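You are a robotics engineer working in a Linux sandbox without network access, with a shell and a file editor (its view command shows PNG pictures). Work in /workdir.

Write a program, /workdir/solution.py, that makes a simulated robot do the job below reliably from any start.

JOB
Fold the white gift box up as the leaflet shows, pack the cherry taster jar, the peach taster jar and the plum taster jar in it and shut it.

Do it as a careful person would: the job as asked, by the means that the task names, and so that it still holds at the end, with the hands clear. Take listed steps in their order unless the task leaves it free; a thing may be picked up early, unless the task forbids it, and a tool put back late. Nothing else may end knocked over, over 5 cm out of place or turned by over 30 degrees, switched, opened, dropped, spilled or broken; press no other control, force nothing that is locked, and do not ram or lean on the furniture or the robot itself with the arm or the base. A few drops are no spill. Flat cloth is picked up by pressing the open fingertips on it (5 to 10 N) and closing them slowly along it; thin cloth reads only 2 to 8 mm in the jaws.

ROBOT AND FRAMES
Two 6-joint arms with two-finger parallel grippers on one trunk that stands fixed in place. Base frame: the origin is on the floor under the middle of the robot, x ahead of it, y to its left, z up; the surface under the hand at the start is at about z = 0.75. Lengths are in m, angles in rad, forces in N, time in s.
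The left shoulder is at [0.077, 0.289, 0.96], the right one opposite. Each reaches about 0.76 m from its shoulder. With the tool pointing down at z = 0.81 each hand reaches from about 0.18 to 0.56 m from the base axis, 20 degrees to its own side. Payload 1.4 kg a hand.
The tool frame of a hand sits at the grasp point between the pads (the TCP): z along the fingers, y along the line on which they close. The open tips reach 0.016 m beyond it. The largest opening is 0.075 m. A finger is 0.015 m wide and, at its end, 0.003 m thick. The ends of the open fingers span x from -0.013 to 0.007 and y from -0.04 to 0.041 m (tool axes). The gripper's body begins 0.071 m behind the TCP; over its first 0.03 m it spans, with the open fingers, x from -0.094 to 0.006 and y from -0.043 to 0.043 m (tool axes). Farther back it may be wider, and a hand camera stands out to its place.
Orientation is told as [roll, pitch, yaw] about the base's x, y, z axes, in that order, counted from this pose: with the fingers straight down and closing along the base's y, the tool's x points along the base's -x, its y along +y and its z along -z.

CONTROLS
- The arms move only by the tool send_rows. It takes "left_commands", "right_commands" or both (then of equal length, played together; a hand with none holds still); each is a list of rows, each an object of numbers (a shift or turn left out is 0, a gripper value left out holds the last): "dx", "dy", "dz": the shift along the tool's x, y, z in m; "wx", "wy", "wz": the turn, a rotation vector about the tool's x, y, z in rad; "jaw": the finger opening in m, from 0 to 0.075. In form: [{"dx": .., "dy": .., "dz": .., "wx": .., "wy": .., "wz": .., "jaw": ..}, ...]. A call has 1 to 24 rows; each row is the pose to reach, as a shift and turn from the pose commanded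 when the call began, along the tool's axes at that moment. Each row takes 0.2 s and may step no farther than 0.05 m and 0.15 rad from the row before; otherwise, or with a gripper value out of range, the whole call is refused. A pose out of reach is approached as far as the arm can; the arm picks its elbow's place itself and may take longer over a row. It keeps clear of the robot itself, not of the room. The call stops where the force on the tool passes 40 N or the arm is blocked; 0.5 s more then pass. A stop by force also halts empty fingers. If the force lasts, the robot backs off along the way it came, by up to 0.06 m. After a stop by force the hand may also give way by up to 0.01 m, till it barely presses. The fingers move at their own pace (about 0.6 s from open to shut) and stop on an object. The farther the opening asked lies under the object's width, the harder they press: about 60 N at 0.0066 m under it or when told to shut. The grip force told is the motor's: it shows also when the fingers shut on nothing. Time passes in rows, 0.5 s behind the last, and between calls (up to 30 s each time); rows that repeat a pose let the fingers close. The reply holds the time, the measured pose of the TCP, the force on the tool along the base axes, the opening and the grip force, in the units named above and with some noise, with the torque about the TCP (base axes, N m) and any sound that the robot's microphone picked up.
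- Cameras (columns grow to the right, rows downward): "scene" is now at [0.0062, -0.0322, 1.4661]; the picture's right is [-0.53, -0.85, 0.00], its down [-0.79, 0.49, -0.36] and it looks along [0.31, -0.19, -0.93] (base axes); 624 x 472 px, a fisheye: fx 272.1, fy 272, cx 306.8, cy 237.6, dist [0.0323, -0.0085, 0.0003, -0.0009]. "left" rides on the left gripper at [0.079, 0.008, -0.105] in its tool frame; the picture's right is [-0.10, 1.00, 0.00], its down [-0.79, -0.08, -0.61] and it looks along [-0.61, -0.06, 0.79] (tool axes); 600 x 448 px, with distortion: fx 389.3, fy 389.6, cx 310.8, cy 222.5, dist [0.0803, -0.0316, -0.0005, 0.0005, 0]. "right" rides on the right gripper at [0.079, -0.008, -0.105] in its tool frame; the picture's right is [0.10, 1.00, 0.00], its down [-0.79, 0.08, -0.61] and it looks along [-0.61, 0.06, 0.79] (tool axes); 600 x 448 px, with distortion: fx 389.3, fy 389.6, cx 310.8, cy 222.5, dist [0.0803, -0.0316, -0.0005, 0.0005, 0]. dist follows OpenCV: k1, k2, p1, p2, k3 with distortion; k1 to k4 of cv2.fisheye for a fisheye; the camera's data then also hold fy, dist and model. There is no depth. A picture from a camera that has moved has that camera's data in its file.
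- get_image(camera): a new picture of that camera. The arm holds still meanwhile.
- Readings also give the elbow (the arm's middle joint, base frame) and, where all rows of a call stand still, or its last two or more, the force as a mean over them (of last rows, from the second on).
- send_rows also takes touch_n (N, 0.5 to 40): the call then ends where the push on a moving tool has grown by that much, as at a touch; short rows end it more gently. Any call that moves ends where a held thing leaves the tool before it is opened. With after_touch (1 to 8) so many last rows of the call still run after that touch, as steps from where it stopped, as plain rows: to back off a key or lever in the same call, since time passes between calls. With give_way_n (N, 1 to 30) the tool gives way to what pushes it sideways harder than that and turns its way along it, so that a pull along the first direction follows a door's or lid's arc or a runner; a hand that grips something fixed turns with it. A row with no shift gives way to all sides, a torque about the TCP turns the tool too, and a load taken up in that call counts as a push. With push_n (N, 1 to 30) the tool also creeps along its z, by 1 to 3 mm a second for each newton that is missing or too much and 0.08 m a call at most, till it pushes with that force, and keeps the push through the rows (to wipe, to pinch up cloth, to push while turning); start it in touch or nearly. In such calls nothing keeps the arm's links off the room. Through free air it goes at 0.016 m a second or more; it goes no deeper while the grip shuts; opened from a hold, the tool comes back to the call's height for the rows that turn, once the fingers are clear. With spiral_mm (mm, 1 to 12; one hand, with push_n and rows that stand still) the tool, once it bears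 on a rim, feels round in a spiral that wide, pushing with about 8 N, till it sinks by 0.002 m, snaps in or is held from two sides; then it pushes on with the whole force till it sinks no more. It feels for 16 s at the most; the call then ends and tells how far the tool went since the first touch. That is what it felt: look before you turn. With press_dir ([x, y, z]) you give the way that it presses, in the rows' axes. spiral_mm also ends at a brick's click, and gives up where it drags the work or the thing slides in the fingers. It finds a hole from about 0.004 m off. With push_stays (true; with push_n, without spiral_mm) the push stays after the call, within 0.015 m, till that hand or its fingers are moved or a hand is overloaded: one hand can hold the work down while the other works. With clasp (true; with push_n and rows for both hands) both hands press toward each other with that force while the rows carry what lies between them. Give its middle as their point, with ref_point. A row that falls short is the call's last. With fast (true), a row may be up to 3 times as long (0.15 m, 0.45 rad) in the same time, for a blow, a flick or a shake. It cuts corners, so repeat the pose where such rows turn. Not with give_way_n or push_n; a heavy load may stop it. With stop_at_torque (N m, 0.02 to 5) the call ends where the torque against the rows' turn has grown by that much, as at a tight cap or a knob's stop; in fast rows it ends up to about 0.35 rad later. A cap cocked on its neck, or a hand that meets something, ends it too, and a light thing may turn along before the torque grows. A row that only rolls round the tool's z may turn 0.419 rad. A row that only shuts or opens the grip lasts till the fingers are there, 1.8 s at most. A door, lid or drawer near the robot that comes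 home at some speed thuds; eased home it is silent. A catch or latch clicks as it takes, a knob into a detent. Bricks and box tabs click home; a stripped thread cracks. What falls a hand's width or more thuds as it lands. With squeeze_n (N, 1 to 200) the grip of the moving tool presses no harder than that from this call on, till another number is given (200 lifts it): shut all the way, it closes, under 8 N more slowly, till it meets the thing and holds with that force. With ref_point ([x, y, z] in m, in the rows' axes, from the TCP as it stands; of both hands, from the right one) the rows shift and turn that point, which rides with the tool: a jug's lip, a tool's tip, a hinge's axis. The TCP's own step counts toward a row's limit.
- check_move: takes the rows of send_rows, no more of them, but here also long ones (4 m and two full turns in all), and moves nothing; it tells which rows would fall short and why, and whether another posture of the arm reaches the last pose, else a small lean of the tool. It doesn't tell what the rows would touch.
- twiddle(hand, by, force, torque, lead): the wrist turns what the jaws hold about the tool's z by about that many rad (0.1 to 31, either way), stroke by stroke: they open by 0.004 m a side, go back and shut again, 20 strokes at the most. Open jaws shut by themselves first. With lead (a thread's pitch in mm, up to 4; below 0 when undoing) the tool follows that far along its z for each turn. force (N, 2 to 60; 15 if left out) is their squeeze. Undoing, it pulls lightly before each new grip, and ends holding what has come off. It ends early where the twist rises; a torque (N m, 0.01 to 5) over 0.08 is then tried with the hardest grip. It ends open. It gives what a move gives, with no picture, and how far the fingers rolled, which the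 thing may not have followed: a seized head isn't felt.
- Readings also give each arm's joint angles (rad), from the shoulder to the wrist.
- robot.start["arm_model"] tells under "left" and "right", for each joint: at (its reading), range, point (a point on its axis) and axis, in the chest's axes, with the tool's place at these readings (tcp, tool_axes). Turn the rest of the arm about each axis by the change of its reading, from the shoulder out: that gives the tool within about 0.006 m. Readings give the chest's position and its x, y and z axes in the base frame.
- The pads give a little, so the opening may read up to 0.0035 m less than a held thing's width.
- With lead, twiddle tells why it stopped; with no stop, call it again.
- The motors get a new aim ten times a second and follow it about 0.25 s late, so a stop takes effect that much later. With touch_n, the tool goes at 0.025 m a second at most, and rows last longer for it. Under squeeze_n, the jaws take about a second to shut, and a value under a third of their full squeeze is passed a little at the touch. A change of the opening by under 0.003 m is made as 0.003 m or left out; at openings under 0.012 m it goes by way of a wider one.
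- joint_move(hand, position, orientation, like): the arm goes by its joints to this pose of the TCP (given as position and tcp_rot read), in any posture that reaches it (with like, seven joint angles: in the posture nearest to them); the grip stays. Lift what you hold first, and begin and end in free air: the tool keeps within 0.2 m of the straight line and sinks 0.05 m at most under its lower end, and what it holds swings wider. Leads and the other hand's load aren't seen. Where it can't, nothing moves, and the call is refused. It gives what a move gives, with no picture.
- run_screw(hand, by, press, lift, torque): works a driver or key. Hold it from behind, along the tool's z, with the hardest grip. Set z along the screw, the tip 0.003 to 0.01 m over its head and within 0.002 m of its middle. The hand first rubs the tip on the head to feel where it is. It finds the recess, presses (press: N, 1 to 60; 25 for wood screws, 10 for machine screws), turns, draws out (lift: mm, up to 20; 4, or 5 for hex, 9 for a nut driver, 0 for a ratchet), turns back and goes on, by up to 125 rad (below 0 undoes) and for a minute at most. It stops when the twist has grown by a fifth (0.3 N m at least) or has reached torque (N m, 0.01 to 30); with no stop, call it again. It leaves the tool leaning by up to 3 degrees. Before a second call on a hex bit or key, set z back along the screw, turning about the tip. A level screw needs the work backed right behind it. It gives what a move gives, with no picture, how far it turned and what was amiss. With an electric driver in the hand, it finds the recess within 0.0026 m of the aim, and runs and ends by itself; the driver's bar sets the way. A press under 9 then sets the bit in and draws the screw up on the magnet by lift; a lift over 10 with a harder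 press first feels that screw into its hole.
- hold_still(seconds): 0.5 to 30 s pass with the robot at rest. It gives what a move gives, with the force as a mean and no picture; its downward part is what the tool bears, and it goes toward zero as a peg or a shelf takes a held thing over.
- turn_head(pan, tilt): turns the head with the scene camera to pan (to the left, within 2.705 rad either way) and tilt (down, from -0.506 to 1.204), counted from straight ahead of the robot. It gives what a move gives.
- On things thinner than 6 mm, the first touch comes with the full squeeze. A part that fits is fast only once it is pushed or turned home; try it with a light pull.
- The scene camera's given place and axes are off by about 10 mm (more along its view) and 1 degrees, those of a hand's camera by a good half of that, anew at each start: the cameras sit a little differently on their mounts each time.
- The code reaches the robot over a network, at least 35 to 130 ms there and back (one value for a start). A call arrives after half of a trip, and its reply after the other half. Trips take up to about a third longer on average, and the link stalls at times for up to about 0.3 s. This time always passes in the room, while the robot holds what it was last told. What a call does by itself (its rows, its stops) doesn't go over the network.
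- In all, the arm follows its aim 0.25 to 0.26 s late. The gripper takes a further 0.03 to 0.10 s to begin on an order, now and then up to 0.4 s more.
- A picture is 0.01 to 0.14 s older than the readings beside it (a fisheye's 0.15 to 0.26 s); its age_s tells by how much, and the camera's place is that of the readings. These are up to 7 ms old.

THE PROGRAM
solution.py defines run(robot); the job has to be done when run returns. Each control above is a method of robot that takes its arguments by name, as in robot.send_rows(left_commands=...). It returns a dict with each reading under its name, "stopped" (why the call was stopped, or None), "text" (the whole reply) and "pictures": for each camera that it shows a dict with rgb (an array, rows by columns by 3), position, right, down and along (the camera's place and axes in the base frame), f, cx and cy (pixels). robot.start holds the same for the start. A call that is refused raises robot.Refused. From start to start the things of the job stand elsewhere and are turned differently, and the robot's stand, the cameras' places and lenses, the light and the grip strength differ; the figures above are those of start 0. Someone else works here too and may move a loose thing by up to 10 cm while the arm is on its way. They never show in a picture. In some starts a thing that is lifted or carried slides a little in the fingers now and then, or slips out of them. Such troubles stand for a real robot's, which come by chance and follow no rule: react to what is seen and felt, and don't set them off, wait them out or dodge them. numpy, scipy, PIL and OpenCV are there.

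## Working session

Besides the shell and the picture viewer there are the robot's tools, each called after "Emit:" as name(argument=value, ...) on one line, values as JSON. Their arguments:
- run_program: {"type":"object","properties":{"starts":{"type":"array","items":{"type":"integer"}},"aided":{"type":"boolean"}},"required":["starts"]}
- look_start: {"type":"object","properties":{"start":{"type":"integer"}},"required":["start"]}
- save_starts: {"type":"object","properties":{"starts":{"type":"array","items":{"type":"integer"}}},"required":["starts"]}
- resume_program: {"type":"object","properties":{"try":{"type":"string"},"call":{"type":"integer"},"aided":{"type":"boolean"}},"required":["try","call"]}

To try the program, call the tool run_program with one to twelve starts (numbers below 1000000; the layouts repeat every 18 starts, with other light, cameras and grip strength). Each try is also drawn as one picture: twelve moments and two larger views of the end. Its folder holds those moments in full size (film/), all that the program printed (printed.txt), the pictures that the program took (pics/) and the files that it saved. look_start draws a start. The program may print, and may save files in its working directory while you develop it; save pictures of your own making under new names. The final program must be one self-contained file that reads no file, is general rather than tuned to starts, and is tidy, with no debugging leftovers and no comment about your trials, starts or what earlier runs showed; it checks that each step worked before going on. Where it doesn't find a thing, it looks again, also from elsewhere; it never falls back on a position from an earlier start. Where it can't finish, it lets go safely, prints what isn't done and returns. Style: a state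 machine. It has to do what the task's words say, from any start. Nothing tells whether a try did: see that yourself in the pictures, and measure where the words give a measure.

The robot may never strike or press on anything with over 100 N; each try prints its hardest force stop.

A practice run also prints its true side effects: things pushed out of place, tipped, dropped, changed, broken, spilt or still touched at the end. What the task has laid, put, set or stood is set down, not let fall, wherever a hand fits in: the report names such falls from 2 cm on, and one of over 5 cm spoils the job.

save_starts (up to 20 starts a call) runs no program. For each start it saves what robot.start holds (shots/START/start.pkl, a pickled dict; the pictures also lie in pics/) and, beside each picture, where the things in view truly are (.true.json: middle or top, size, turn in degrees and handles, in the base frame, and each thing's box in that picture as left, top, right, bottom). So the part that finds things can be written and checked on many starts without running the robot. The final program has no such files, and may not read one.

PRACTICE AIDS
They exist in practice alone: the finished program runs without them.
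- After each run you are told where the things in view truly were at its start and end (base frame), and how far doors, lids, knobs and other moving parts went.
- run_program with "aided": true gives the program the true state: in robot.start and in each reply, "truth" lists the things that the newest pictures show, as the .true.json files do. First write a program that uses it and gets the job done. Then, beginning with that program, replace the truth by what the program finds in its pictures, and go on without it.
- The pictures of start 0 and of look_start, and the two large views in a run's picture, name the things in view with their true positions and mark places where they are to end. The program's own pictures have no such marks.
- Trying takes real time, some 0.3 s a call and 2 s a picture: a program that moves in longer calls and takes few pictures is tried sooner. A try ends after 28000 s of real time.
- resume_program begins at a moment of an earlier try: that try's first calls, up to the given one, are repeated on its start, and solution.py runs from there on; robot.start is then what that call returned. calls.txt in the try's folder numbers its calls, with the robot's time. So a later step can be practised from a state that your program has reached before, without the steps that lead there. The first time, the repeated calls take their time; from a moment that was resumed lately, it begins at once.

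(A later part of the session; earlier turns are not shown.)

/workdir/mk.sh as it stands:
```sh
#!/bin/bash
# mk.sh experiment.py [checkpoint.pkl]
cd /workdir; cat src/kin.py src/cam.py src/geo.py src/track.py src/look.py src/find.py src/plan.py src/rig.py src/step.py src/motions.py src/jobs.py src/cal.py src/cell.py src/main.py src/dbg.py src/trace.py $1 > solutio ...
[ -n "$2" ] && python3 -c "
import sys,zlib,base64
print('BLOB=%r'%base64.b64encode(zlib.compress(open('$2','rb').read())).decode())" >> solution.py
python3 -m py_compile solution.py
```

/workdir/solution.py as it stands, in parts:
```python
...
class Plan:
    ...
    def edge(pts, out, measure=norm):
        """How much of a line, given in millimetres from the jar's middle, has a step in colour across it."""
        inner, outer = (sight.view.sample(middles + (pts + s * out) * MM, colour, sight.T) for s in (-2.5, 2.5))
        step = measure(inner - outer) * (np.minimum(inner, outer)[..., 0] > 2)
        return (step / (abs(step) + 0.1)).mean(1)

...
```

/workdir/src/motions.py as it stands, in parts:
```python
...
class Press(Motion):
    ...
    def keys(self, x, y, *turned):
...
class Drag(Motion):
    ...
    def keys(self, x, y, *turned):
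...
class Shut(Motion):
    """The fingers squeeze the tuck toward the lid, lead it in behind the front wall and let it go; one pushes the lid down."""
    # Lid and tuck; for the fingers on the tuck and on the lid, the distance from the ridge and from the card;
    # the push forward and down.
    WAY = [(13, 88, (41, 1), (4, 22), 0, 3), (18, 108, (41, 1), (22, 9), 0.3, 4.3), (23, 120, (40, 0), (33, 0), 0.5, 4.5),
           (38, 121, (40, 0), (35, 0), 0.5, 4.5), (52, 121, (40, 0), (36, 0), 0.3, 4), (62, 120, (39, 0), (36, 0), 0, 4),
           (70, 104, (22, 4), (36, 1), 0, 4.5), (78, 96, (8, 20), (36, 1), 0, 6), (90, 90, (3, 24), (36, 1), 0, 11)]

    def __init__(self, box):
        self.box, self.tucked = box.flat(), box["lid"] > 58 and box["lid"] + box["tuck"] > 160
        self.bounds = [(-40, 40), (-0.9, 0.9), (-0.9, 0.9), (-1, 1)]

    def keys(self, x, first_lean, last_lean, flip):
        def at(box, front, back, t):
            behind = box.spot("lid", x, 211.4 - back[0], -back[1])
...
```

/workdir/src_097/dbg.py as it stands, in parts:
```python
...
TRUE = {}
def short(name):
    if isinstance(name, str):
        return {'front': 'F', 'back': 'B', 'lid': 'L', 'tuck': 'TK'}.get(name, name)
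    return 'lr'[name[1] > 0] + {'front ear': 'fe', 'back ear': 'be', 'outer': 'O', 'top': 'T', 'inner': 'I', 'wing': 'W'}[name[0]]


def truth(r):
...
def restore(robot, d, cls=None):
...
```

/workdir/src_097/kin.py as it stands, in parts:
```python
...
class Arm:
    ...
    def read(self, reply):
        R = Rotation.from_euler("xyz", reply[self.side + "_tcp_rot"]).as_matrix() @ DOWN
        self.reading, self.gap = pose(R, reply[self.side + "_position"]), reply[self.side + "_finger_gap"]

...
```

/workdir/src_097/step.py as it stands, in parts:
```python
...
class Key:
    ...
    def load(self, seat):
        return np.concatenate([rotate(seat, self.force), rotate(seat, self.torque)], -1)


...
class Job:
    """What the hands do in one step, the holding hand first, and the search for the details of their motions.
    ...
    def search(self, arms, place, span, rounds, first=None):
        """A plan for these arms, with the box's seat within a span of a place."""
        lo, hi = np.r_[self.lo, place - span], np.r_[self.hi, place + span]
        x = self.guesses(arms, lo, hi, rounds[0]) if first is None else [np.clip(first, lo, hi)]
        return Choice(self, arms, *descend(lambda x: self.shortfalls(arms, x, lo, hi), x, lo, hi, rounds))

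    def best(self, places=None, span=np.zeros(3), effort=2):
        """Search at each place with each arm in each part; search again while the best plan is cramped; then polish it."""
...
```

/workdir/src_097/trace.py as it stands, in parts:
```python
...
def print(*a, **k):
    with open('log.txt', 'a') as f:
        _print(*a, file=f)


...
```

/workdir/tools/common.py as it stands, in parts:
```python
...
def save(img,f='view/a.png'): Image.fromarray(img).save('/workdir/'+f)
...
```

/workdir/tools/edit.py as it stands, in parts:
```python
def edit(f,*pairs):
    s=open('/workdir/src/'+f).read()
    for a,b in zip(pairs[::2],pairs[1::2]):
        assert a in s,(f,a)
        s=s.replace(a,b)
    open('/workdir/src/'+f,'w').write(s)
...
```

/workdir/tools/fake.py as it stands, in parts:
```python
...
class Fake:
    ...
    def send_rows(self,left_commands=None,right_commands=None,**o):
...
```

```bash
cd /workdir && sed -n 1,65p src/dbg.py | cut -c1-220; sed -n 13,63p src/motions.py
```

```text
np.set_printoptions(precision=3, suppress=True, linewidth=220)
SHORT = {'front wall': 'front', 'back wall': 'back', 'lid': 'lid', 'tuck flap': 'tuck'}
for _s, _l in (('left', -1), ('right', 1)):
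    for _a, _b in (('front ear', 'front ear'), ('back ear', 'back ear'), ('outer wall', 'outer'), ('wall top', 'top'), ('inner wall', 'inner'), ('lid wing', 'wing')):
        SHORT[_s + ' ' + _a] = (_b, _l)
TRUE = {}


def short(name):
    if isinstance(name, str):
        return {'front': 'F', 'back': 'B', 'lid': 'L', 'tuck': 'TK'}.get(name, name)
    return 'lr'[name[1] > 0] + {'front ear': 'fe', 'back ear': 'be', 'outer': 'O', 'top': 'T', 'inner': 'I', 'wing': 'W'}[name[0]]


def truth(r):
    cur = {}
    tr = r.get('truth') or []
    for t in (tr['things'] if isinstance(tr, dict) else tr):
        n = t['name'].replace('white gift box', '').strip()
        cur[SHORT.get(n, n or 'box')] = t
    TRUE.update(cur)
    return cur


def true_box():
    b = TRUE['box']
    return Box(on_table(b['centre'][0], b['centre'][1], b['yaw'] * DEG), [TRUE.get(p.name, {'now': 0})['now'] * DEG for p in PANELS])


def state_text(r):
    cur = truth(r)
    b = cur.get('box')
    s = ' '.join('%s=%d' % (short(k), round(cur[k]['now'])) for k in SHORT.values() if k in cur and abs(cur[k]['now']) > 2.4)
    return s + (' (%d %d y%d t%d)' % (*np.round(np.array(b['centre'][:2]) * 1000), b['yaw'], b['tilt']) if b else '')


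def box_text(box):
    s = ' '.join('%s=%d' % (short(p.name), round(box[p.name])) for p in PANELS[1:] if abs(box[p.name]) > 1.4)
    return s + ' box(%.3f %.3f %.3f y%d t%d)' % (*box.T[:3, 3], round(heading(box.T) / DEG), round(np.arccos(min(box.T[2, 2], 1)) / DEG))


def note(rig, tag, arm=None, B=None):
    r = rig.reply
    s = ''
    if arm is not None:
        Bi = np.eye(4) if B is None else inv(B)
        s = '%s %d,%d,%d F %d,%d,%d g%d' % (arm.side[0], *np.round(apply(Bi @ arm.tool, TIP) * 1000), *np.round(Bi[:3, :3] @ arm.push()), round(arm.gap * 1000))
        s += ' ft%d/%d' % (norm(np.array(r['left_ft_force'])), norm(np.array(r['right_ft_force'])))
    print('%d %s %s | %s' % (r['clock'], tag, s, state_text(r)))


VERBOSE = True
import pickle, base64, zlib, time


class Counted:
    def __init__(self, robot, start=None, n=0):
        self.robot, self.n, self.start, self.Refused = robot, n, start or robot.start, robot.Refused

    def __getattr__(self, name):
        f = getattr(self.robot, name)
        def call(**k):
            self.n += 1
def raised(T, height):
    return shifted(T, height * EZ)


class Motion:
    """A family of ways for a hand: the bounds of its numbers and, for given numbers, its keys, flaws and rooms.

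    Its berth is the room that it wants from the other arm on top of the usual.
    """
    laden, berth = False, 0

    def flaws(self, *numbers):
        return []

    def rooms(self, *numbers):
        return []

    def strain(self, *all_keys):
        return []


def inside(names, x, y):
    """How far, in millimetres, a place on the flat blank lies within one of some panels."""
    return -np.min([PANELS[INDEX[name]].beyond(np.array([x, y]) * MM) for name in names], 0) / MM


class Press(Motion):
    """The shut fingertips push a panel down: a lying one on the table, or one whose outer face is up on what bears it."""

    def __init__(self, box, panel, xs, ys, force, lying=True):
        self.now, self.box, self.panel, self.force = box.local(), box.flat(panel if lying else "floor"), panel, force
        self.height, self.narrow = (7 if lying else -4), panel[0] == "top"
        self.bounds = [xs, ys] + TURN

    def keys(self, x, y, *turned):
        R = tool_turn(*turned)
        T = placed(R, self.box.spot(self.panel, x, y, self.height))
        touch = raised(placed(R, self.now.spot(self.panel, x, y, self.height)), MM)
        above = backed(touch, 35 * MM)
        return [Key(HOLD, above, 0, self.now), Key(HOLD, touch, 0, self.now, rest=int(self.narrow), exact=self.narrow),
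                Key(HOLD + 1, T, 0, self.box, self.force, speed=LANDING, rest=2),
                Key(LEAVE, T, 0, None), Key(LEAVE, above, 0, None)]

    def flaws(self, x, y, lean_x, lean_y, roll):
        return [1.5 * lean_x, 1.5 * lean_y] + [5 * lean_x, 3 * lean_y, 4 * np.sin(roll)] * self.narrow

    def strain(self, held, work=()):
        """How the other hand's push tends to spin the box about this hold."""
        hold, borne = apply(held[2].T, TIP), 12 * MM * norm(self.force)
        return [np.cross(apply(key.T, TIP) - hold, key.force)[..., 2] / borne for key in work]
```

```bash
cd /workdir && cat > exp/e60.py <<'E'
def run(robot):
    def show(tag, r):
        cur = truth(robot.get_image(camera='scene')); a = dict(cur)
        for cam in ('left', 'right'):
            a.update(truth(robot.get_image(camera=cam)))
        s = ' '.join('%s=%.1f' % (short(k), a[k]['now']) for k in ('front', 'back', 'lid', 'tuck', ('wing', 1), ('wing', -1)) if k in a)
        print(tag, s, 'lid', a.get('lid', {}).get('centre'), 'pos', r['right_position'], r['right_tcp_rot'], 'F', r['right_ft_force'], 'g', r['right_finger_gap'])
        return a
    from scipy.spatial.transform import Rotation
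    def go(r, d, n=4, **k):
        R = Rotation.from_euler('xyz', r['right_tcp_rot']).as_matrix() @ np.diag([-1., 1, -1])
        v = R.T @ np.array(d)
        rows = [dict(dx=float(v[0] * t), dy=float(v[1] * t), dz=float(v[2] * t), **k) for t in list(np.linspace(0, 1, n + 1)[1:]) + [1, 1, 1]]
        return robot.send_rows(right_commands=rows)
    r = robot.start
    a = show('pressed', r)
    print({k: (v['centre'], v.get('yaw')) for k, v in a.items() if k in ('box', 'front', 'back', 'lid', 'tuck') or 'jar' in str(k)})
    r = go(r, (0, 0, -0.005)); show('down5', r)
    r = go(r, (0, 0, -0.005)); show('down10', r)
    r = go(r, (0, 0, 0.05), 8); a = show('lifted', r)
    r = go(r, (0, 0, 0), 3, jaw=0.0)
    lid, front = np.array(TRUE['lid']['centre']), np.array(TRUE['front']['centre'])
    aim = lid + 0.4 * (front - lid); d = aim - np.array(r['right_position']); d[2] = 0
    r = go(r, d, 6); show('over', r)
    r = go(r, (0, 0, lid[2] + 0.016 - r['right_position'][2]), 8); show('touch', r)
    for i in range(4):
        r = go(r, (0, 0, -0.005)); show('press%d' % i, r)
    r = go(r, (0, 0, 0.06), 8); show('lifted', r)
E
./mk.sh exp/e60.py
```

```text
(no output)
```

Emit:
resume_program(try="097_start190", call=728, aided=true)

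```text
start 190: the program ran to its end; ended at 1718 s after 44 calls; force stops 0; side effects: jam box front is still touched; jam box lid is still touched; picture: runs/098_start190/film.png
truly, at the start (base frame, m): white gift box middle [0.359, 0.254, 0.751], turned -78.0 degrees; cherry taster jar middle [0.501, -0.021, 0.773], turned -172.0 degrees; white gift box inside top [0.363, 0.255, 0.753], turned -78.0 degrees; peach taster jar middle [0.513, -0.1, 0.773], turned -172.0 degrees; plum taster jar middle [0.525, -0.179, 0.773], turned -172.0 degrees; white gift box front wall middle [0.279, 0.237, 0.751], turned to 0.0 degrees (shut 90.0, open 0.0); white gift box back wall middle [0.439, 0.271, 0.751], turned to -0.0 degrees (shut 90.0, open 0.0); white gift box right outer wall middle [0.384, 0.133, 0.751], turned to -0.0 degrees (shut 90.0, open 0.0); white gift box right front ear middle [0.303, 0.128, 0.751], turned to -0.0 degrees (shut 90.0, open 0.0); white gift box right back ear middle [0.461, 0.161, 0.751], turned to 0.0 degrees (shut 90.0, open 0.0); white gift box right wall top middle [0.391, 0.1, 0.751], turned to -0.0 degrees (shut 90.0, open 0.0); white gift box left outer wall middle [0.333, 0.376, 0.751], turned to -0.0 degrees (shut 90.0, open 0.0); white gift box left front ear middle [0.257, 0.348, 0.751], turned to -0.0 degrees (shut 90.0, open 0.0); white gift box left back ear middle [0.415, 0.381, 0.751], turned to 0.0 degrees (shut 90.0, open 0.0); white gift box right inner wall middle [0.398, 0.068, 0.751], turned to -0.0 degrees (shut 90.0, open 0.0); white gift box lid middle [0.518, 0.288, 0.751], turned to -0.0 degrees (shut 90.0, open 0.0)
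truly, at the end (base frame, m): white gift box middle [0.435, 0.11, 0.752], turned -125.0 degrees; white gift box front wall middle [0.393, 0.14, 0.782], turned to 89.3 degrees (shut 90.0, open 0.0); white gift box tuck flap middle [0.396, 0.138, 0.781], turned to 88.1 degrees (shut 90.0, open 0.0); white gift box lid middle [0.436, 0.11, 0.81], turned to 91.5 degrees (shut 90.0, open 0.0); white gift box right wall top middle [0.383, 0.036, 0.812], turned to 94.6 degrees (shut 90.0, open 0.0); white gift box right lid wing middle [0.39, 0.043, 0.788], turned to 93.3 degrees (shut 90.0, open 0.0); white gift box right outer wall middle [0.381, 0.033, 0.782], turned to 89.6 degrees (shut 90.0, open 0.0); white gift box back wall middle [0.477, 0.08, 0.782], turned to 91.1 degrees (shut 90.0, open 0.0); white gift box left wall top middle [0.488, 0.183, 0.813], turned to 86.1 degrees (shut 90.0, open 0.0); white gift box left inner wall middle [0.485, 0.18, 0.783], turned to 93.2 degrees (shut 90.0, open 0.0); white gift box left outer wall middle [0.489, 0.186, 0.782], turned to 89.6 degrees (shut 90.0, open 0.0); taster jar tray middle [0.514, -0.101, 0.755], turned -172.0 degrees; gift box leaflet middle [0.821, 0.221, 0.883], turned -81.0 degrees
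truly, parts that move: white gift box front wall turns from 90 (shut) to 0 (open) degrees: 0 at the start, 0 to 159.2 on the way, 89.3 at the end; white gift box back wall turns from 90 (shut) to 0 (open) degrees: -0 at the start, -0 to 145 on the way, 91.1 at the end; white gift box right outer wall turns from 90 (shut) to 0 (open) degrees: -0 at the start, -0 to 90.3 on the way, 89.6 at the end; white gift box right front ear turns from 90 (shut) to 0 (open) degrees: -0 at the start, -72.1 to 167.9 on the way, 89.4 at the end; white gift box right back ear turns from 90 (shut) to 0 (open) degrees: 0 at the start, -7.6 to 162.9 on the way, 89.5 at the end; white gift box right wall top turns from 90 (shut) to 0 (open) degrees: -0 at the start, -0 to 98.7 on the way, 94.6 at the end; white gift box left outer wall turns from 90 (shut) to 0 (open) degrees: -0 at the start, -0 to 90.1 on the way, 89.6 at the end; white gift box left front ear turns from 90 (shut) to 0 (open) degrees: -0 at the start, -72.1 to 170.7 on the way, 89.4 at the end
```

```bash
cd /workdir && cp final_097.py solution.py; cat runs/098_start190/printed.txt | cut -c1-330; ls runs/098_start190/pics | grep png | head -12 | tr '\n' ' '; python3 - <<'E'
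from PIL import Image
import numpy as np, cv2, glob, re, os
fs=sorted(glob.glob('/workdir/runs/098_start190/pics/*.png'),key=lambda g:int(re.findall(r'\d+',os.path.basename(g))[0]))
fs=[f for f in fs if 'scene' not in f][:2]
ims=[]
for f in fs:
    im=np.array(Image.open(f).convert('RGB'))[:448,:600]
    im=(255*(im/255.)**0.65).astype('uint8').copy(); cv2.putText(im,os.path.basename(f),(3,14),0,0.5,(255,255,0),1); ims.append(im)
Image.fromarray(np.hstack(ims)).save('/workdir/view/a.png')
E
```

```text
786_scene.png 787_left.png 788_right.png 790_scene.png 791_left.png 792_right.png 794_scene.png 795_left.png 796_right.png 798_scene.png 799_left.png 800_right.png 
```

View /workdir/view/a.png

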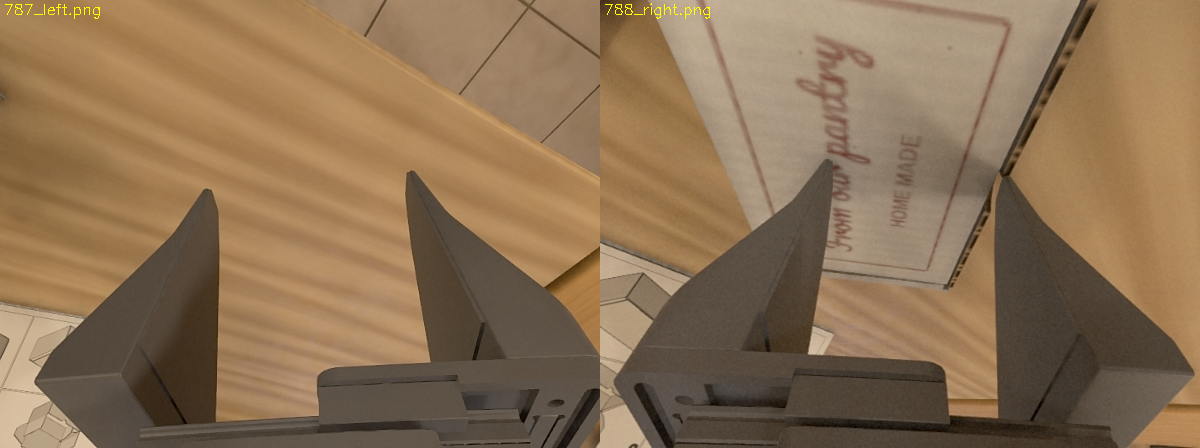

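```bash
cd /workdir && ls runs/098_start190; cat runs/098_start190/log.txt 2>/dev/null | cut -c1-300; wc runs/098_start190/printed.txt; grep -n "print" src/trace.py | head -5 | cut -c1-200
```

```text
calls.txt
film
film.png
log.txt
pics
printed.txt
solution.py
pressed F=88.0 B=90.8 L=88.6 TK=90.8 rW=93.4 lW=97.9 lid [0.408, 0.11, 0.815] pos [0.3845, 0.1138, 0.8307] [-0.096, -0.318, 1.017] F [0.7, -3.7, 12.0] g 0.0619
{'box': ([0.409, 0.109, 0.753], -127.0), 'cherry taster jar': ([0.401, 0.112, 0.773], -158.0), 'peach taster jar': ([0.427, 0.145, 0.773], -159.0), 'plum taster jar': ([0.376, 0.077, 0.773], -48.0), 'lid': ([0.408, 0.11, 0.815], None), 'tuck': ([0.369, 0.139, 0.787], None), 'front': ([0.366, 0.141, 
down5 F=88.0 B=90.8 L=88.6 TK=90.8 lid [0.408, 0.11, 0.815] pos [0.3844, 0.1138, 0.8304] [-0.096, -0.321, 1.018] F [0.5, -2.8, 14.3] g 0.0619
down10 F=88.0 B=90.8 L=88.6 TK=90.8 lid [0.408, 0.11, 0.815] pos [0.3843, 0.1138, 0.8303] [-0.096, -0.323, 1.017] F [2.9, -0.5, 15.9] g 0.0619
lifted F=89.2 B=91.2 L=91.5 TK=88.1 rW=93.3 lid [0.406, 0.106, 0.81] pos [0.3699, 0.1002, 0.8284] [-0.087, -0.201, 1.021] F [-1.7, -3.2, 1.6] g 0.0621
over F=89.3 B=91.1 L=91.5 TK=88.1 rW=93.3 lid [0.435, 0.108, 0.81] pos [0.3757, 0.1062, 0.8176] [-0.059, -0.129, 1.014] F [0.0, 1.1, 0.4] g 0.002
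touch F=89.3 B=91.1 L=91.5 TK=88.1 rW=93.3 lid [0.435, 0.109, 0.811] pos [0.3795, 0.1112, 0.8288] [-0.063, -0.164, 1.014] F [-3.1, -3.5, -0.7] g 0.002
press0 F=89.3 B=91.1 L=91.5 TK=88.1 rW=93.3 lid [0.436, 0.11, 0.81] pos [0.3802, 0.112, 0.8275] [-0.063, -0.166, 1.014] F [-1.3, -1.0, 2.2] g 0.002
press1 F=89.3 B=91.1 L=91.5 TK=88.1 rW=93.3 lid [0.436, 0.11, 0.81] pos [0.3833, 0.1159, 0.8286] [-0.064, -0.19, 1.014] F [2.3, 4.4, 4.1] g 0.002
press2 F=89.3 B=91.1 L=91.5 TK=88.1 rW=93.3 lid [0.436, 0.11, 0.81] pos [0.3835, 0.1163, 0.8283] [-0.065, -0.196, 1.016] F [0.1, 2.0, 4.4] g 0.002
press3 F=89.3 B=91.1 L=91.5 TK=88.1 rW=93.3 lid [0.436, 0.11, 0.81] pos [0.3834, 0.1161, 0.8276] [-0.065, -0.199, 1.016] F [-1.3, -0.1, 6.0] g 0.002
lifted F=89.3 B=91.1 L=91.5 TK=88.1 rW=93.3 lid [0.436, 0.11, 0.81] pos [0.3826, 0.1147, 0.8285] [-0.063, -0.183, 1.016] F [-1.6, -1.7, -1.2] g 0.002
0 0 0 runs/098_start190/printed.txt
5:_locate, _stays, ME, _print = locate, stays, [], print
8:def print(*a, **k):
10:        _print(*a, file=f)
55:        print('%d' % self.clock(), *a)
60:        _print('END %d' % self.clock(), self.left()[:2], 'troubles', self.counts['troubles'], 'crashes', self.crashes)
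```

```bash
cd /workdir && cat src/step.py
```

```text
# ---------------------------------------------------------------- planning a step for one or two hands

class Key:
    """A pose of a hand in the frame of the box's seat, for many candidate plans at once.

    Keys are played by stage; those of two hands in the same stage are played together.
    """

    def __init__(self, stage, T, jaw, box, force=np.zeros(3), touched=(), depth=30 * MM, torque=np.zeros(3), gap=None,
                 speed=0.1, rest=0, **options):
        self.stage, self.T, self.jaw, self.box, self.touched, self.depth = stage, T, jaw, box, touched, depth
        self.force, self.torque = (np.broadcast_to(v, T.shape[:-2] + (3,)) for v in (force, torque))
        self.gap, self.fixed = np.broadcast_to(jaw if gap is None else gap, T.shape[:-2]), False
        self.pace = dict(speed=speed, rest=rest, **options)

    def load(self, seat):
        return np.concatenate([rotate(seat, self.force), rotate(seat, self.torque)], -1)


def moments(all_keys):
    """The keys in their order; each moment tells for the hands that move which of their keys they go to."""
    order = []
    for stage in sorted({key.stage for keys in all_keys for key in keys}):
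        lists = [[(hand, i) for i, key in enumerate(keys) if key.stage == stage] for hand, keys in enumerate(all_keys)]
        order += [dict(pairs) for pairs in zip(*filter(None, lists))]
    return order


class Job:
    """What the hands do in one step, the holding hand first, and the search for the details of their motions.

    A plan is a row of numbers: those of each motion, then the x, y and yaw of the box's seat.
    """

    def __init__(self, cell, *motions):
        self.cell, self.motions = cell, motions
        self.lo, self.hi = np.array([b for m in motions for b in m.bounds], float).T
        self.cuts = np.cumsum([len(m.bounds) for m in motions])

    def keys(self, x):
        """The keys of one plan, or without repetitions those of many."""
        all_keys = [m.keys(*part) for m, part in zip(self.motions, np.split(x.T, self.cuts))]
        if x.ndim > 1:
            all_keys = [list(dict.fromkeys(keys)) for keys in all_keys]
        for key in all_keys[-1]:
            if key.fixed:
                key.T = inv(on_table(*x.T[-3:])) @ key.T
        return all_keys

    def reach(self, arm, seats, keys):
        """An arm's joint angles at its keys, how far they give there, and the room that is left to its limits."""
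        T, load = seats @ np.array([key.T for key in keys]), np.array([key.load(seats) for key in keys])
        q, leeway = arm.solve(T)
        levers = arm.levers(q)
        give = (levers * load[..., None, :]).sum(-1) / STIFFNESS
        lag, tips = norm((levers[..., :3] * give[..., None]).sum(-2)), apply(T, TIP)
        borne = np.where(tips[..., 2] < TABLE + 10 * MM, self.cell.inside_table(tips) / (8 * MM), 9)
        jumps = abs(np.diff(q, axis=0)).max(2) * np.array([[a.fixed == b.fixed] for a, b in zip(keys, keys[1:])])
        rooms = [leeway / 0.07, arm.leeway(q + give) / 0.07, (78 * MM - lag) / (7 * MM), borne, (1.3 - jumps) / 0.25]
        return q, give, np.vstack(rooms).T

    def rooms(self, arms, x):
        """All the room that plans leave, and what else speaks against them."""
        seats, all_keys = on_table(*x[:, -3:].T), self.keys(x)
        rooms, centres, now, seen = [], [], {}, set()
        for arm, keys in zip(arms, all_keys):
            q, give, room = self.reach(arm, seats, keys)
            centres.append(both_balls(arm, q, np.array([key.gap for key in keys]), give))
            rooms += [room, room_around(centres[-1], self.cell.things).min(0)]
        for moment in moments(all_keys):
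            for hand, i in moment.items():
                now[hand] = all_keys[hand][i], centres[hand][:, i]
            box = all_keys[hand][i].box or box
            for key, at in now.values():
                if (id(key.T), key.gap.flat[0], id(box)) not in seen:
                    rooms.append(room_at(at[0], box, seats, key.touched, key.depth))
                    seen.add((id(key.T), key.gap.flat[0], id(box)))
            if len(now) == 2:
                rooms.append(room_between(now[0][1], now[1][1]) - self.motions[0].berth)
        flaws = self.motions[0].strain(*all_keys)
        for m, part in zip(self.motions, np.split(x.T, self.cuts)):
            flaws = flaws + m.flaws(*part)
            rooms += [np.transpose([room]) for room in m.rooms(*part)]
        return np.hstack(rooms), np.transpose(flaws)

    def shortfalls(self, arms, x, lo, hi):
        rooms, flaws = self.rooms(arms, x)
        flaws = np.c_[flaws, (2 * (2 * x - lo - hi) / (hi - lo + 1e-6))[:, -3:]]
        return np.c_[lack(rooms), flaws, -flaws, self.cell.seat_lack(on_table(*x[:, -3:].T))]

    def guesses(self, arms, lo, hi, count):
        """Random plans that are within easy reach: for each of some seats the best few of many draws for each hand."""
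        seats = RANDOM.uniform(lo[-3:], hi[-3:], (400, 3))
        seats = seats[np.argsort(cost_of(self.cell.seat_lack(on_table(*seats.T))))[:40]]
        x = RANDOM.uniform(lo, hi, (1600, len(lo)))
        x[:, -3:] = np.repeat(seats, 40, 0)
        parts, total = [], 0
        for arm, keys, part in zip(arms, self.keys(x), np.split(x, self.cuts, 1)):
            cost = cost_of(lack(self.reach(arm, on_table(*x[:, -3:].T), keys)[2])).reshape(40, 40)
            best = (np.argsort(cost)[:, :5] + 40 * np.arange(40)[:, None]).ravel()
            parts.append(part[best])
            total = total + cost.ravel()[best]
        x = np.hstack(parts + [np.repeat(seats, 5, 0)])[np.argsort(total)[:100]]
        return x[np.argsort(cost_of(self.shortfalls(arms, x, lo, hi)))[:count]]

    def search(self, arms, place, span, rounds, first=None):
        """A plan for these arms, with the box's seat within a span of a place."""
        lo, hi = np.r_[self.lo, place - span], np.r_[self.hi, place + span]
        x = self.guesses(arms, lo, hi, rounds[0]) if first is None else [np.clip(first, lo, hi)]
        return Choice(self, arms, *descend(lambda x: self.shortfalls(arms, x, lo, hi), x, lo, hi, rounds))

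    def best(self, places=None, span=np.zeros(3), effort=2):
        """Search at each place with each arm in each part; search again while the best plan is cramped; then polish it."""
        rounds, arms = [5] * 3 + [3] * 3 + [1] * 3, self.cell.arms
        orders = [order for order in (arms, arms[::-1]) if all(arm.laden == m.laden for arm, m in zip(order, self.motions))]
        trials = [(order, np.array(place), span) for order in orders for place in places or [place_of(self.cell.box.seat())]]
        if not trials:
            raise Trouble("no hand is free")
        found = [self.search(*trial, rounds) for trial in trials]
        for _ in range(effort):
            first = cheapest(*found)
            for i in np.argsort([choice.cost for choice in found])[:2]:
                if first.room < 1 and found[i].cost < 4 * first.cost + 50:
                    found[i] = cheapest(found[i], self.search(*trials[i], rounds))
        i = np.argmin([choice.cost for choice in found])
        return self.search(*trials[i], [1] * 8, found[i].x)

    def brought_here(self, choice):
        """A plan for another seat, fitted to where the box is."""
        return self.search(choice.arms, place_of(self.cell.box.seat()), np.zeros(3), [1] * 10, choice.x)


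def cheapest(*choices):
    return min(choices, key=lambda choice: choice.cost)


class Choice:
    """A job with its details settled."""

    def __init__(self, job, arms, x, cost):
        self.job, self.arms, self.x, self.cost = job, arms, x, cost
        self.room = job.rooms(arms, x[None])[0].min()
        self.seat, self.keys = on_table(*x[-3:]), job.keys(x)
        self.good = self.room > 0.5 and cost < 40
```

```bash
cd /workdir && sed -n 1,40p tools/ideal.py | cut -c1-200; grep -n "STIFFNESS =\|^WIDE\|WIDE =" src/*.py; grep -n -B2 "do Shut" runs/09[12]_start*/log.txt | grep -E "\-\- FOLD" | cut -c1-90 | head -30
```

```text
# the state machine with ideal outcomes, for seats and reach
exec(open('/workdir/tools/common.py').read())
class Ideal(Packer):
    def on_inspect(self):
        b=self.box; lying='back' if 2<b['back']<35 else 'floor'
        f=Box(np.eye(4),b.angles).flat(lying); self.box=f.at(b.seat()@f.T)
        if self.real:
            for arm in sorted(self.arms,key=lambda arm:-arm.tool[2,3]):
                g=None if arm.laden else self.viewpoint(arm,self.loose,[self.box])
                if g is None: self.park(arm); self.log.append('noview')
                else: self.travel(arm,g,keep_other=False)
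        return State.PLAN
    def shapes(self,arms): return None
    def disturbed(self,s): return False
    def approach(self,ch):
        if self.real: return Packer.approach(self,ch)
        return ch.arms[0]
    def park(self,*arms):
        if self.real: Packer.park(self,*arms)
    def perform(self,ch):
        if self.real: return Packer.perform(self,ch)
        seat=self.box.seat()
        for k in ch.keys[0]:
            if k.box: self.box=k.box.at(seat@k.box.T)
    def on_fold(self):
        ch=self.choice; self.log.append('%s%s:%s%.0f/%.1f'%('!'*(not ch.good),'+'.join(short(k) for k in list(self.step.outcome)[:1]),ch.arms[0].side[0],ch.cost,ch.room))
        if not ch.good and VERBOSE: explain(ch)
        r=Packer.on_fold(self)
        if self.step.latches: self.clicked.add(self.step)
        return r
    def plan_move(self,goal):
        ch=Packer.plan_move(self,goal)
        if ch is None: self.log.append("NOMOVE"); return None
        end=self.box.seat()@[k.box for k in ch.keys[0] if k.box][-1].T
        st=np.array([self.box.seat()@k.box.seat() for k in ch.keys[0] if k.box]); room=self.seat_room(st).min()
        self.log.append('>(%.2f,%.2f,%d)%s%s'%(*end[:2,3],heading(end)/DEG,'~'*int(apart(end,goal)>0.01),'' if room>0.5 else 'ROOM%.1f'%room)); return ch
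    def on_pick_jar(self):
        ch=self.choice; self.log.append('%sjar:%s%.0f/%.1f'%('!'*(not ch.good),ch.arms[0].side[0],ch.cost,ch.room))
        if not ch.good and VERBOSE: explain(ch)
        self.packed[self.wanted]=self.delivery()[0]; del self.jars[self.wanted]; return State.PLAN
src/kin.py:167:WIDE = 75 * MM
src/kin.py:168:STIFFNESS = np.array([80.0, 80, 80, 10, 10, 10])
runs/091_start163/log.txt-507-1475 -- FOLD n683 shut the lid
runs/091_start163/log.txt-524-1527 -- FOLD n704 shut the lid
runs/091_start164/log.txt-502-1454 -- FOLD n678 shut the lid
runs/091_start165/log.txt-525-1486 -- FOLD n706 shut the lid
runs/091_start166/log.txt-509-1459 -- FOLD n686 shut the lid
runs/091_start167/log.txt-506-1472 -- FOLD n673 shut the lid
runs/091_start168/log.txt-473-1410 -- FOLD n636 shut the lid
runs/091_start169/log.txt-501-1519 -- FOLD n687 shut the lid
runs/091_start169/log.txt-518-1569 -- FOLD n708 shut the lid
runs/091_start169/log.txt-530-1606 -- FOLD n724 shut the lid
runs/091_start170/log.txt-561-1675 -- FOLD n753 shut the lid
runs/091_start171/log.txt-552-1669 -- FOLD n732 shut the lid
runs/092_start172/log.txt-554-1644 -- FOLD n729 shut the lid
runs/092_start174/log.txt-495-1415 -- FOLD n661 shut the lid
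runs/092_start174/log.txt-512-1465 -- FOLD n682 shut the lid
runs/092_start175/log.txt-533-1558 -- FOLD n712 shut the lid
runs/092_start176/log.txt-484-1380 -- FOLD n647 shut the lid
runs/092_start177/log.txt-522-1536 -- FOLD n708 shut the lid
runs/092_start178/log.txt-497-1537 -- FOLD n674 shut the lid
runs/092_start179/log.txt-533-1594 -- FOLD n714 shut the lid
runs/092_start180/log.txt-514-1546 -- FOLD n688 shut the lid
runs/092_start181/log.txt-534-1622 -- FOLD n737 shut the lid
runs/092_start181/log.txt-551-1672 -- FOLD n758 shut the lidgrep: warning: stray \ before -
```

```bash
cd /workdir && cat > exp/t61.py <<'E'
import sys
exec(open('/workdir/tools/common.py').read())
VERBOSE=False
import glob,re
class R:
    Refused=Exception
    start=None
for d in sys.argv[1:]:
    L=open(f'runs/{d}/log.txt').read()
    n=int(re.search(r'FOLD n(\d+) shut the lid',L)[1])
    cps=sorted(int(re.findall(r'cp(\d+)',f)[0]) for f in glob.glob(f'runs/{d}/cp*.pkl'))
    k=max(c for c in cps if c<=n)
    dd=pickle.load(open(f'runs/{d}/cp{k}.pkl','rb')); r=R(); r.start=dd['start']
    c=restore(r,dd); c.wanted=None
    out=[]
    for last in ((3,24),(-7,26)):
        Shut.WAY[-1]=(90,90,last,(36,1),0,11)
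        ch=Job(c,Shut(c.box)).best()
        T=ch.keys[0][-3].T
        out.append('%s cost %.1f room %.2f jaw %.0f y-axis z %.2f'%(ch.arms[0].side[0],ch.cost,ch.room,ch.keys[0][-3].jaw*1000,T[2,1]))
    print(d,n-k,' | '.join(out),flush=True)
E
(python3 exp/t61.py 091_start163 091_start164 091_start165 091_start169 091_start170 091_start171 > /tmp/a.txt 2>&1 &  python3 exp/t61.py 092_start174 092_start176 092_start177 092_start179 092_start180 092_start181 > /tmp/b.txt 2>&1; wait); cat /tmp/a.txt /tmp/b.txt | cut -c1-200
```

```text
091_start163 0 l cost 0.5 room 1.57 jaw 62 y-axis z 0.09 | l cost 0.5 room 1.57 jaw 64 y-axis z -0.07
091_start164 0 l cost 0.5 room 1.57 jaw 62 y-axis z 0.07 | l cost 0.5 room 1.57 jaw 64 y-axis z -0.09
091_start165 0 l cost 0.5 room 1.57 jaw 62 y-axis z 0.07 | l cost 0.5 room 1.57 jaw 64 y-axis z -0.09
091_start169 0 l cost 0.5 room 1.57 jaw 62 y-axis z 0.08 | l cost 0.5 room 1.57 jaw 64 y-axis z -0.08
091_start170 0 l cost 0.1 room 1.42 jaw 62 y-axis z -0.06 | l cost 0.1 room 1.42 jaw 64 y-axis z 0.10
091_start171 0 l cost 0.1 room 1.57 jaw 62 y-axis z 0.08 | l cost 0.1 room 1.57 jaw 64 y-axis z -0.08
092_start174 0 l cost 0.4 room 1.57 jaw 62 y-axis z 0.08 | l cost 0.4 room 1.57 jaw 64 y-axis z -0.08
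092_start176 0 l cost 0.5 room 1.57 jaw 62 y-axis z 0.09 | l cost 0.5 room 1.57 jaw 64 y-axis z -0.07
092_start177 0 r cost 0.6 room 1.55 jaw 62 y-axis z -0.09 | r cost 0.6 room 1.55 jaw 64 y-axis z 0.07
092_start179 0 l cost 0.2 room 1.58 jaw 62 y-axis z 0.07 | l cost 0.2 room 1.58 jaw 64 y-axis z -0.09
092_start180 0 r cost 1.0 room 1.54 jaw 62 y-axis z -0.07 | r cost 1.0 room 1.54 jaw 64 y-axis z 0.09
092_start181 0 l cost 0.5 room 1.57 jaw 62 y-axis z 0.07 | l cost 0.5 room 1.57 jaw 64 y-axis z -0.09
```

```bash
cd /workdir && python3 - <<'E'
exec(open('/workdir/tools/edit.py').read())
edit('motions.py', "(90, 90, (3, 24), (36, 1), 0, 11)]", "(90, 90, (-7, 26), (36, 1), 0, 11)]",
 "    # the push forward and down.\n", "    # the push forward and down. In the last push the front finger stays above the front wall's edge.\n")
E
./final.sh; diff solution.py final_097.py; awk 'length>130' solution.py | wc -l; cp solution.py final_099.py
```

```text
1843c1843
<     # the push forward and down. In the last push the front finger stays above the front wall's edge.
---
>     # the push forward and down.
1846c1846
<            (70, 104, (22, 4), (36, 1), 0, 4.5), (78, 96, (8, 20), (36, 1), 0, 6), (90, 90, (-7, 26), (36, 1), 0, 11)]
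---
>            (70, 104, (22, 4), (36, 1), 0, 4.5), (78, 96, (8, 20), (36, 1), 0, 6), (90, 90, (3, 24), (36, 1), 0, 11)]
0
```

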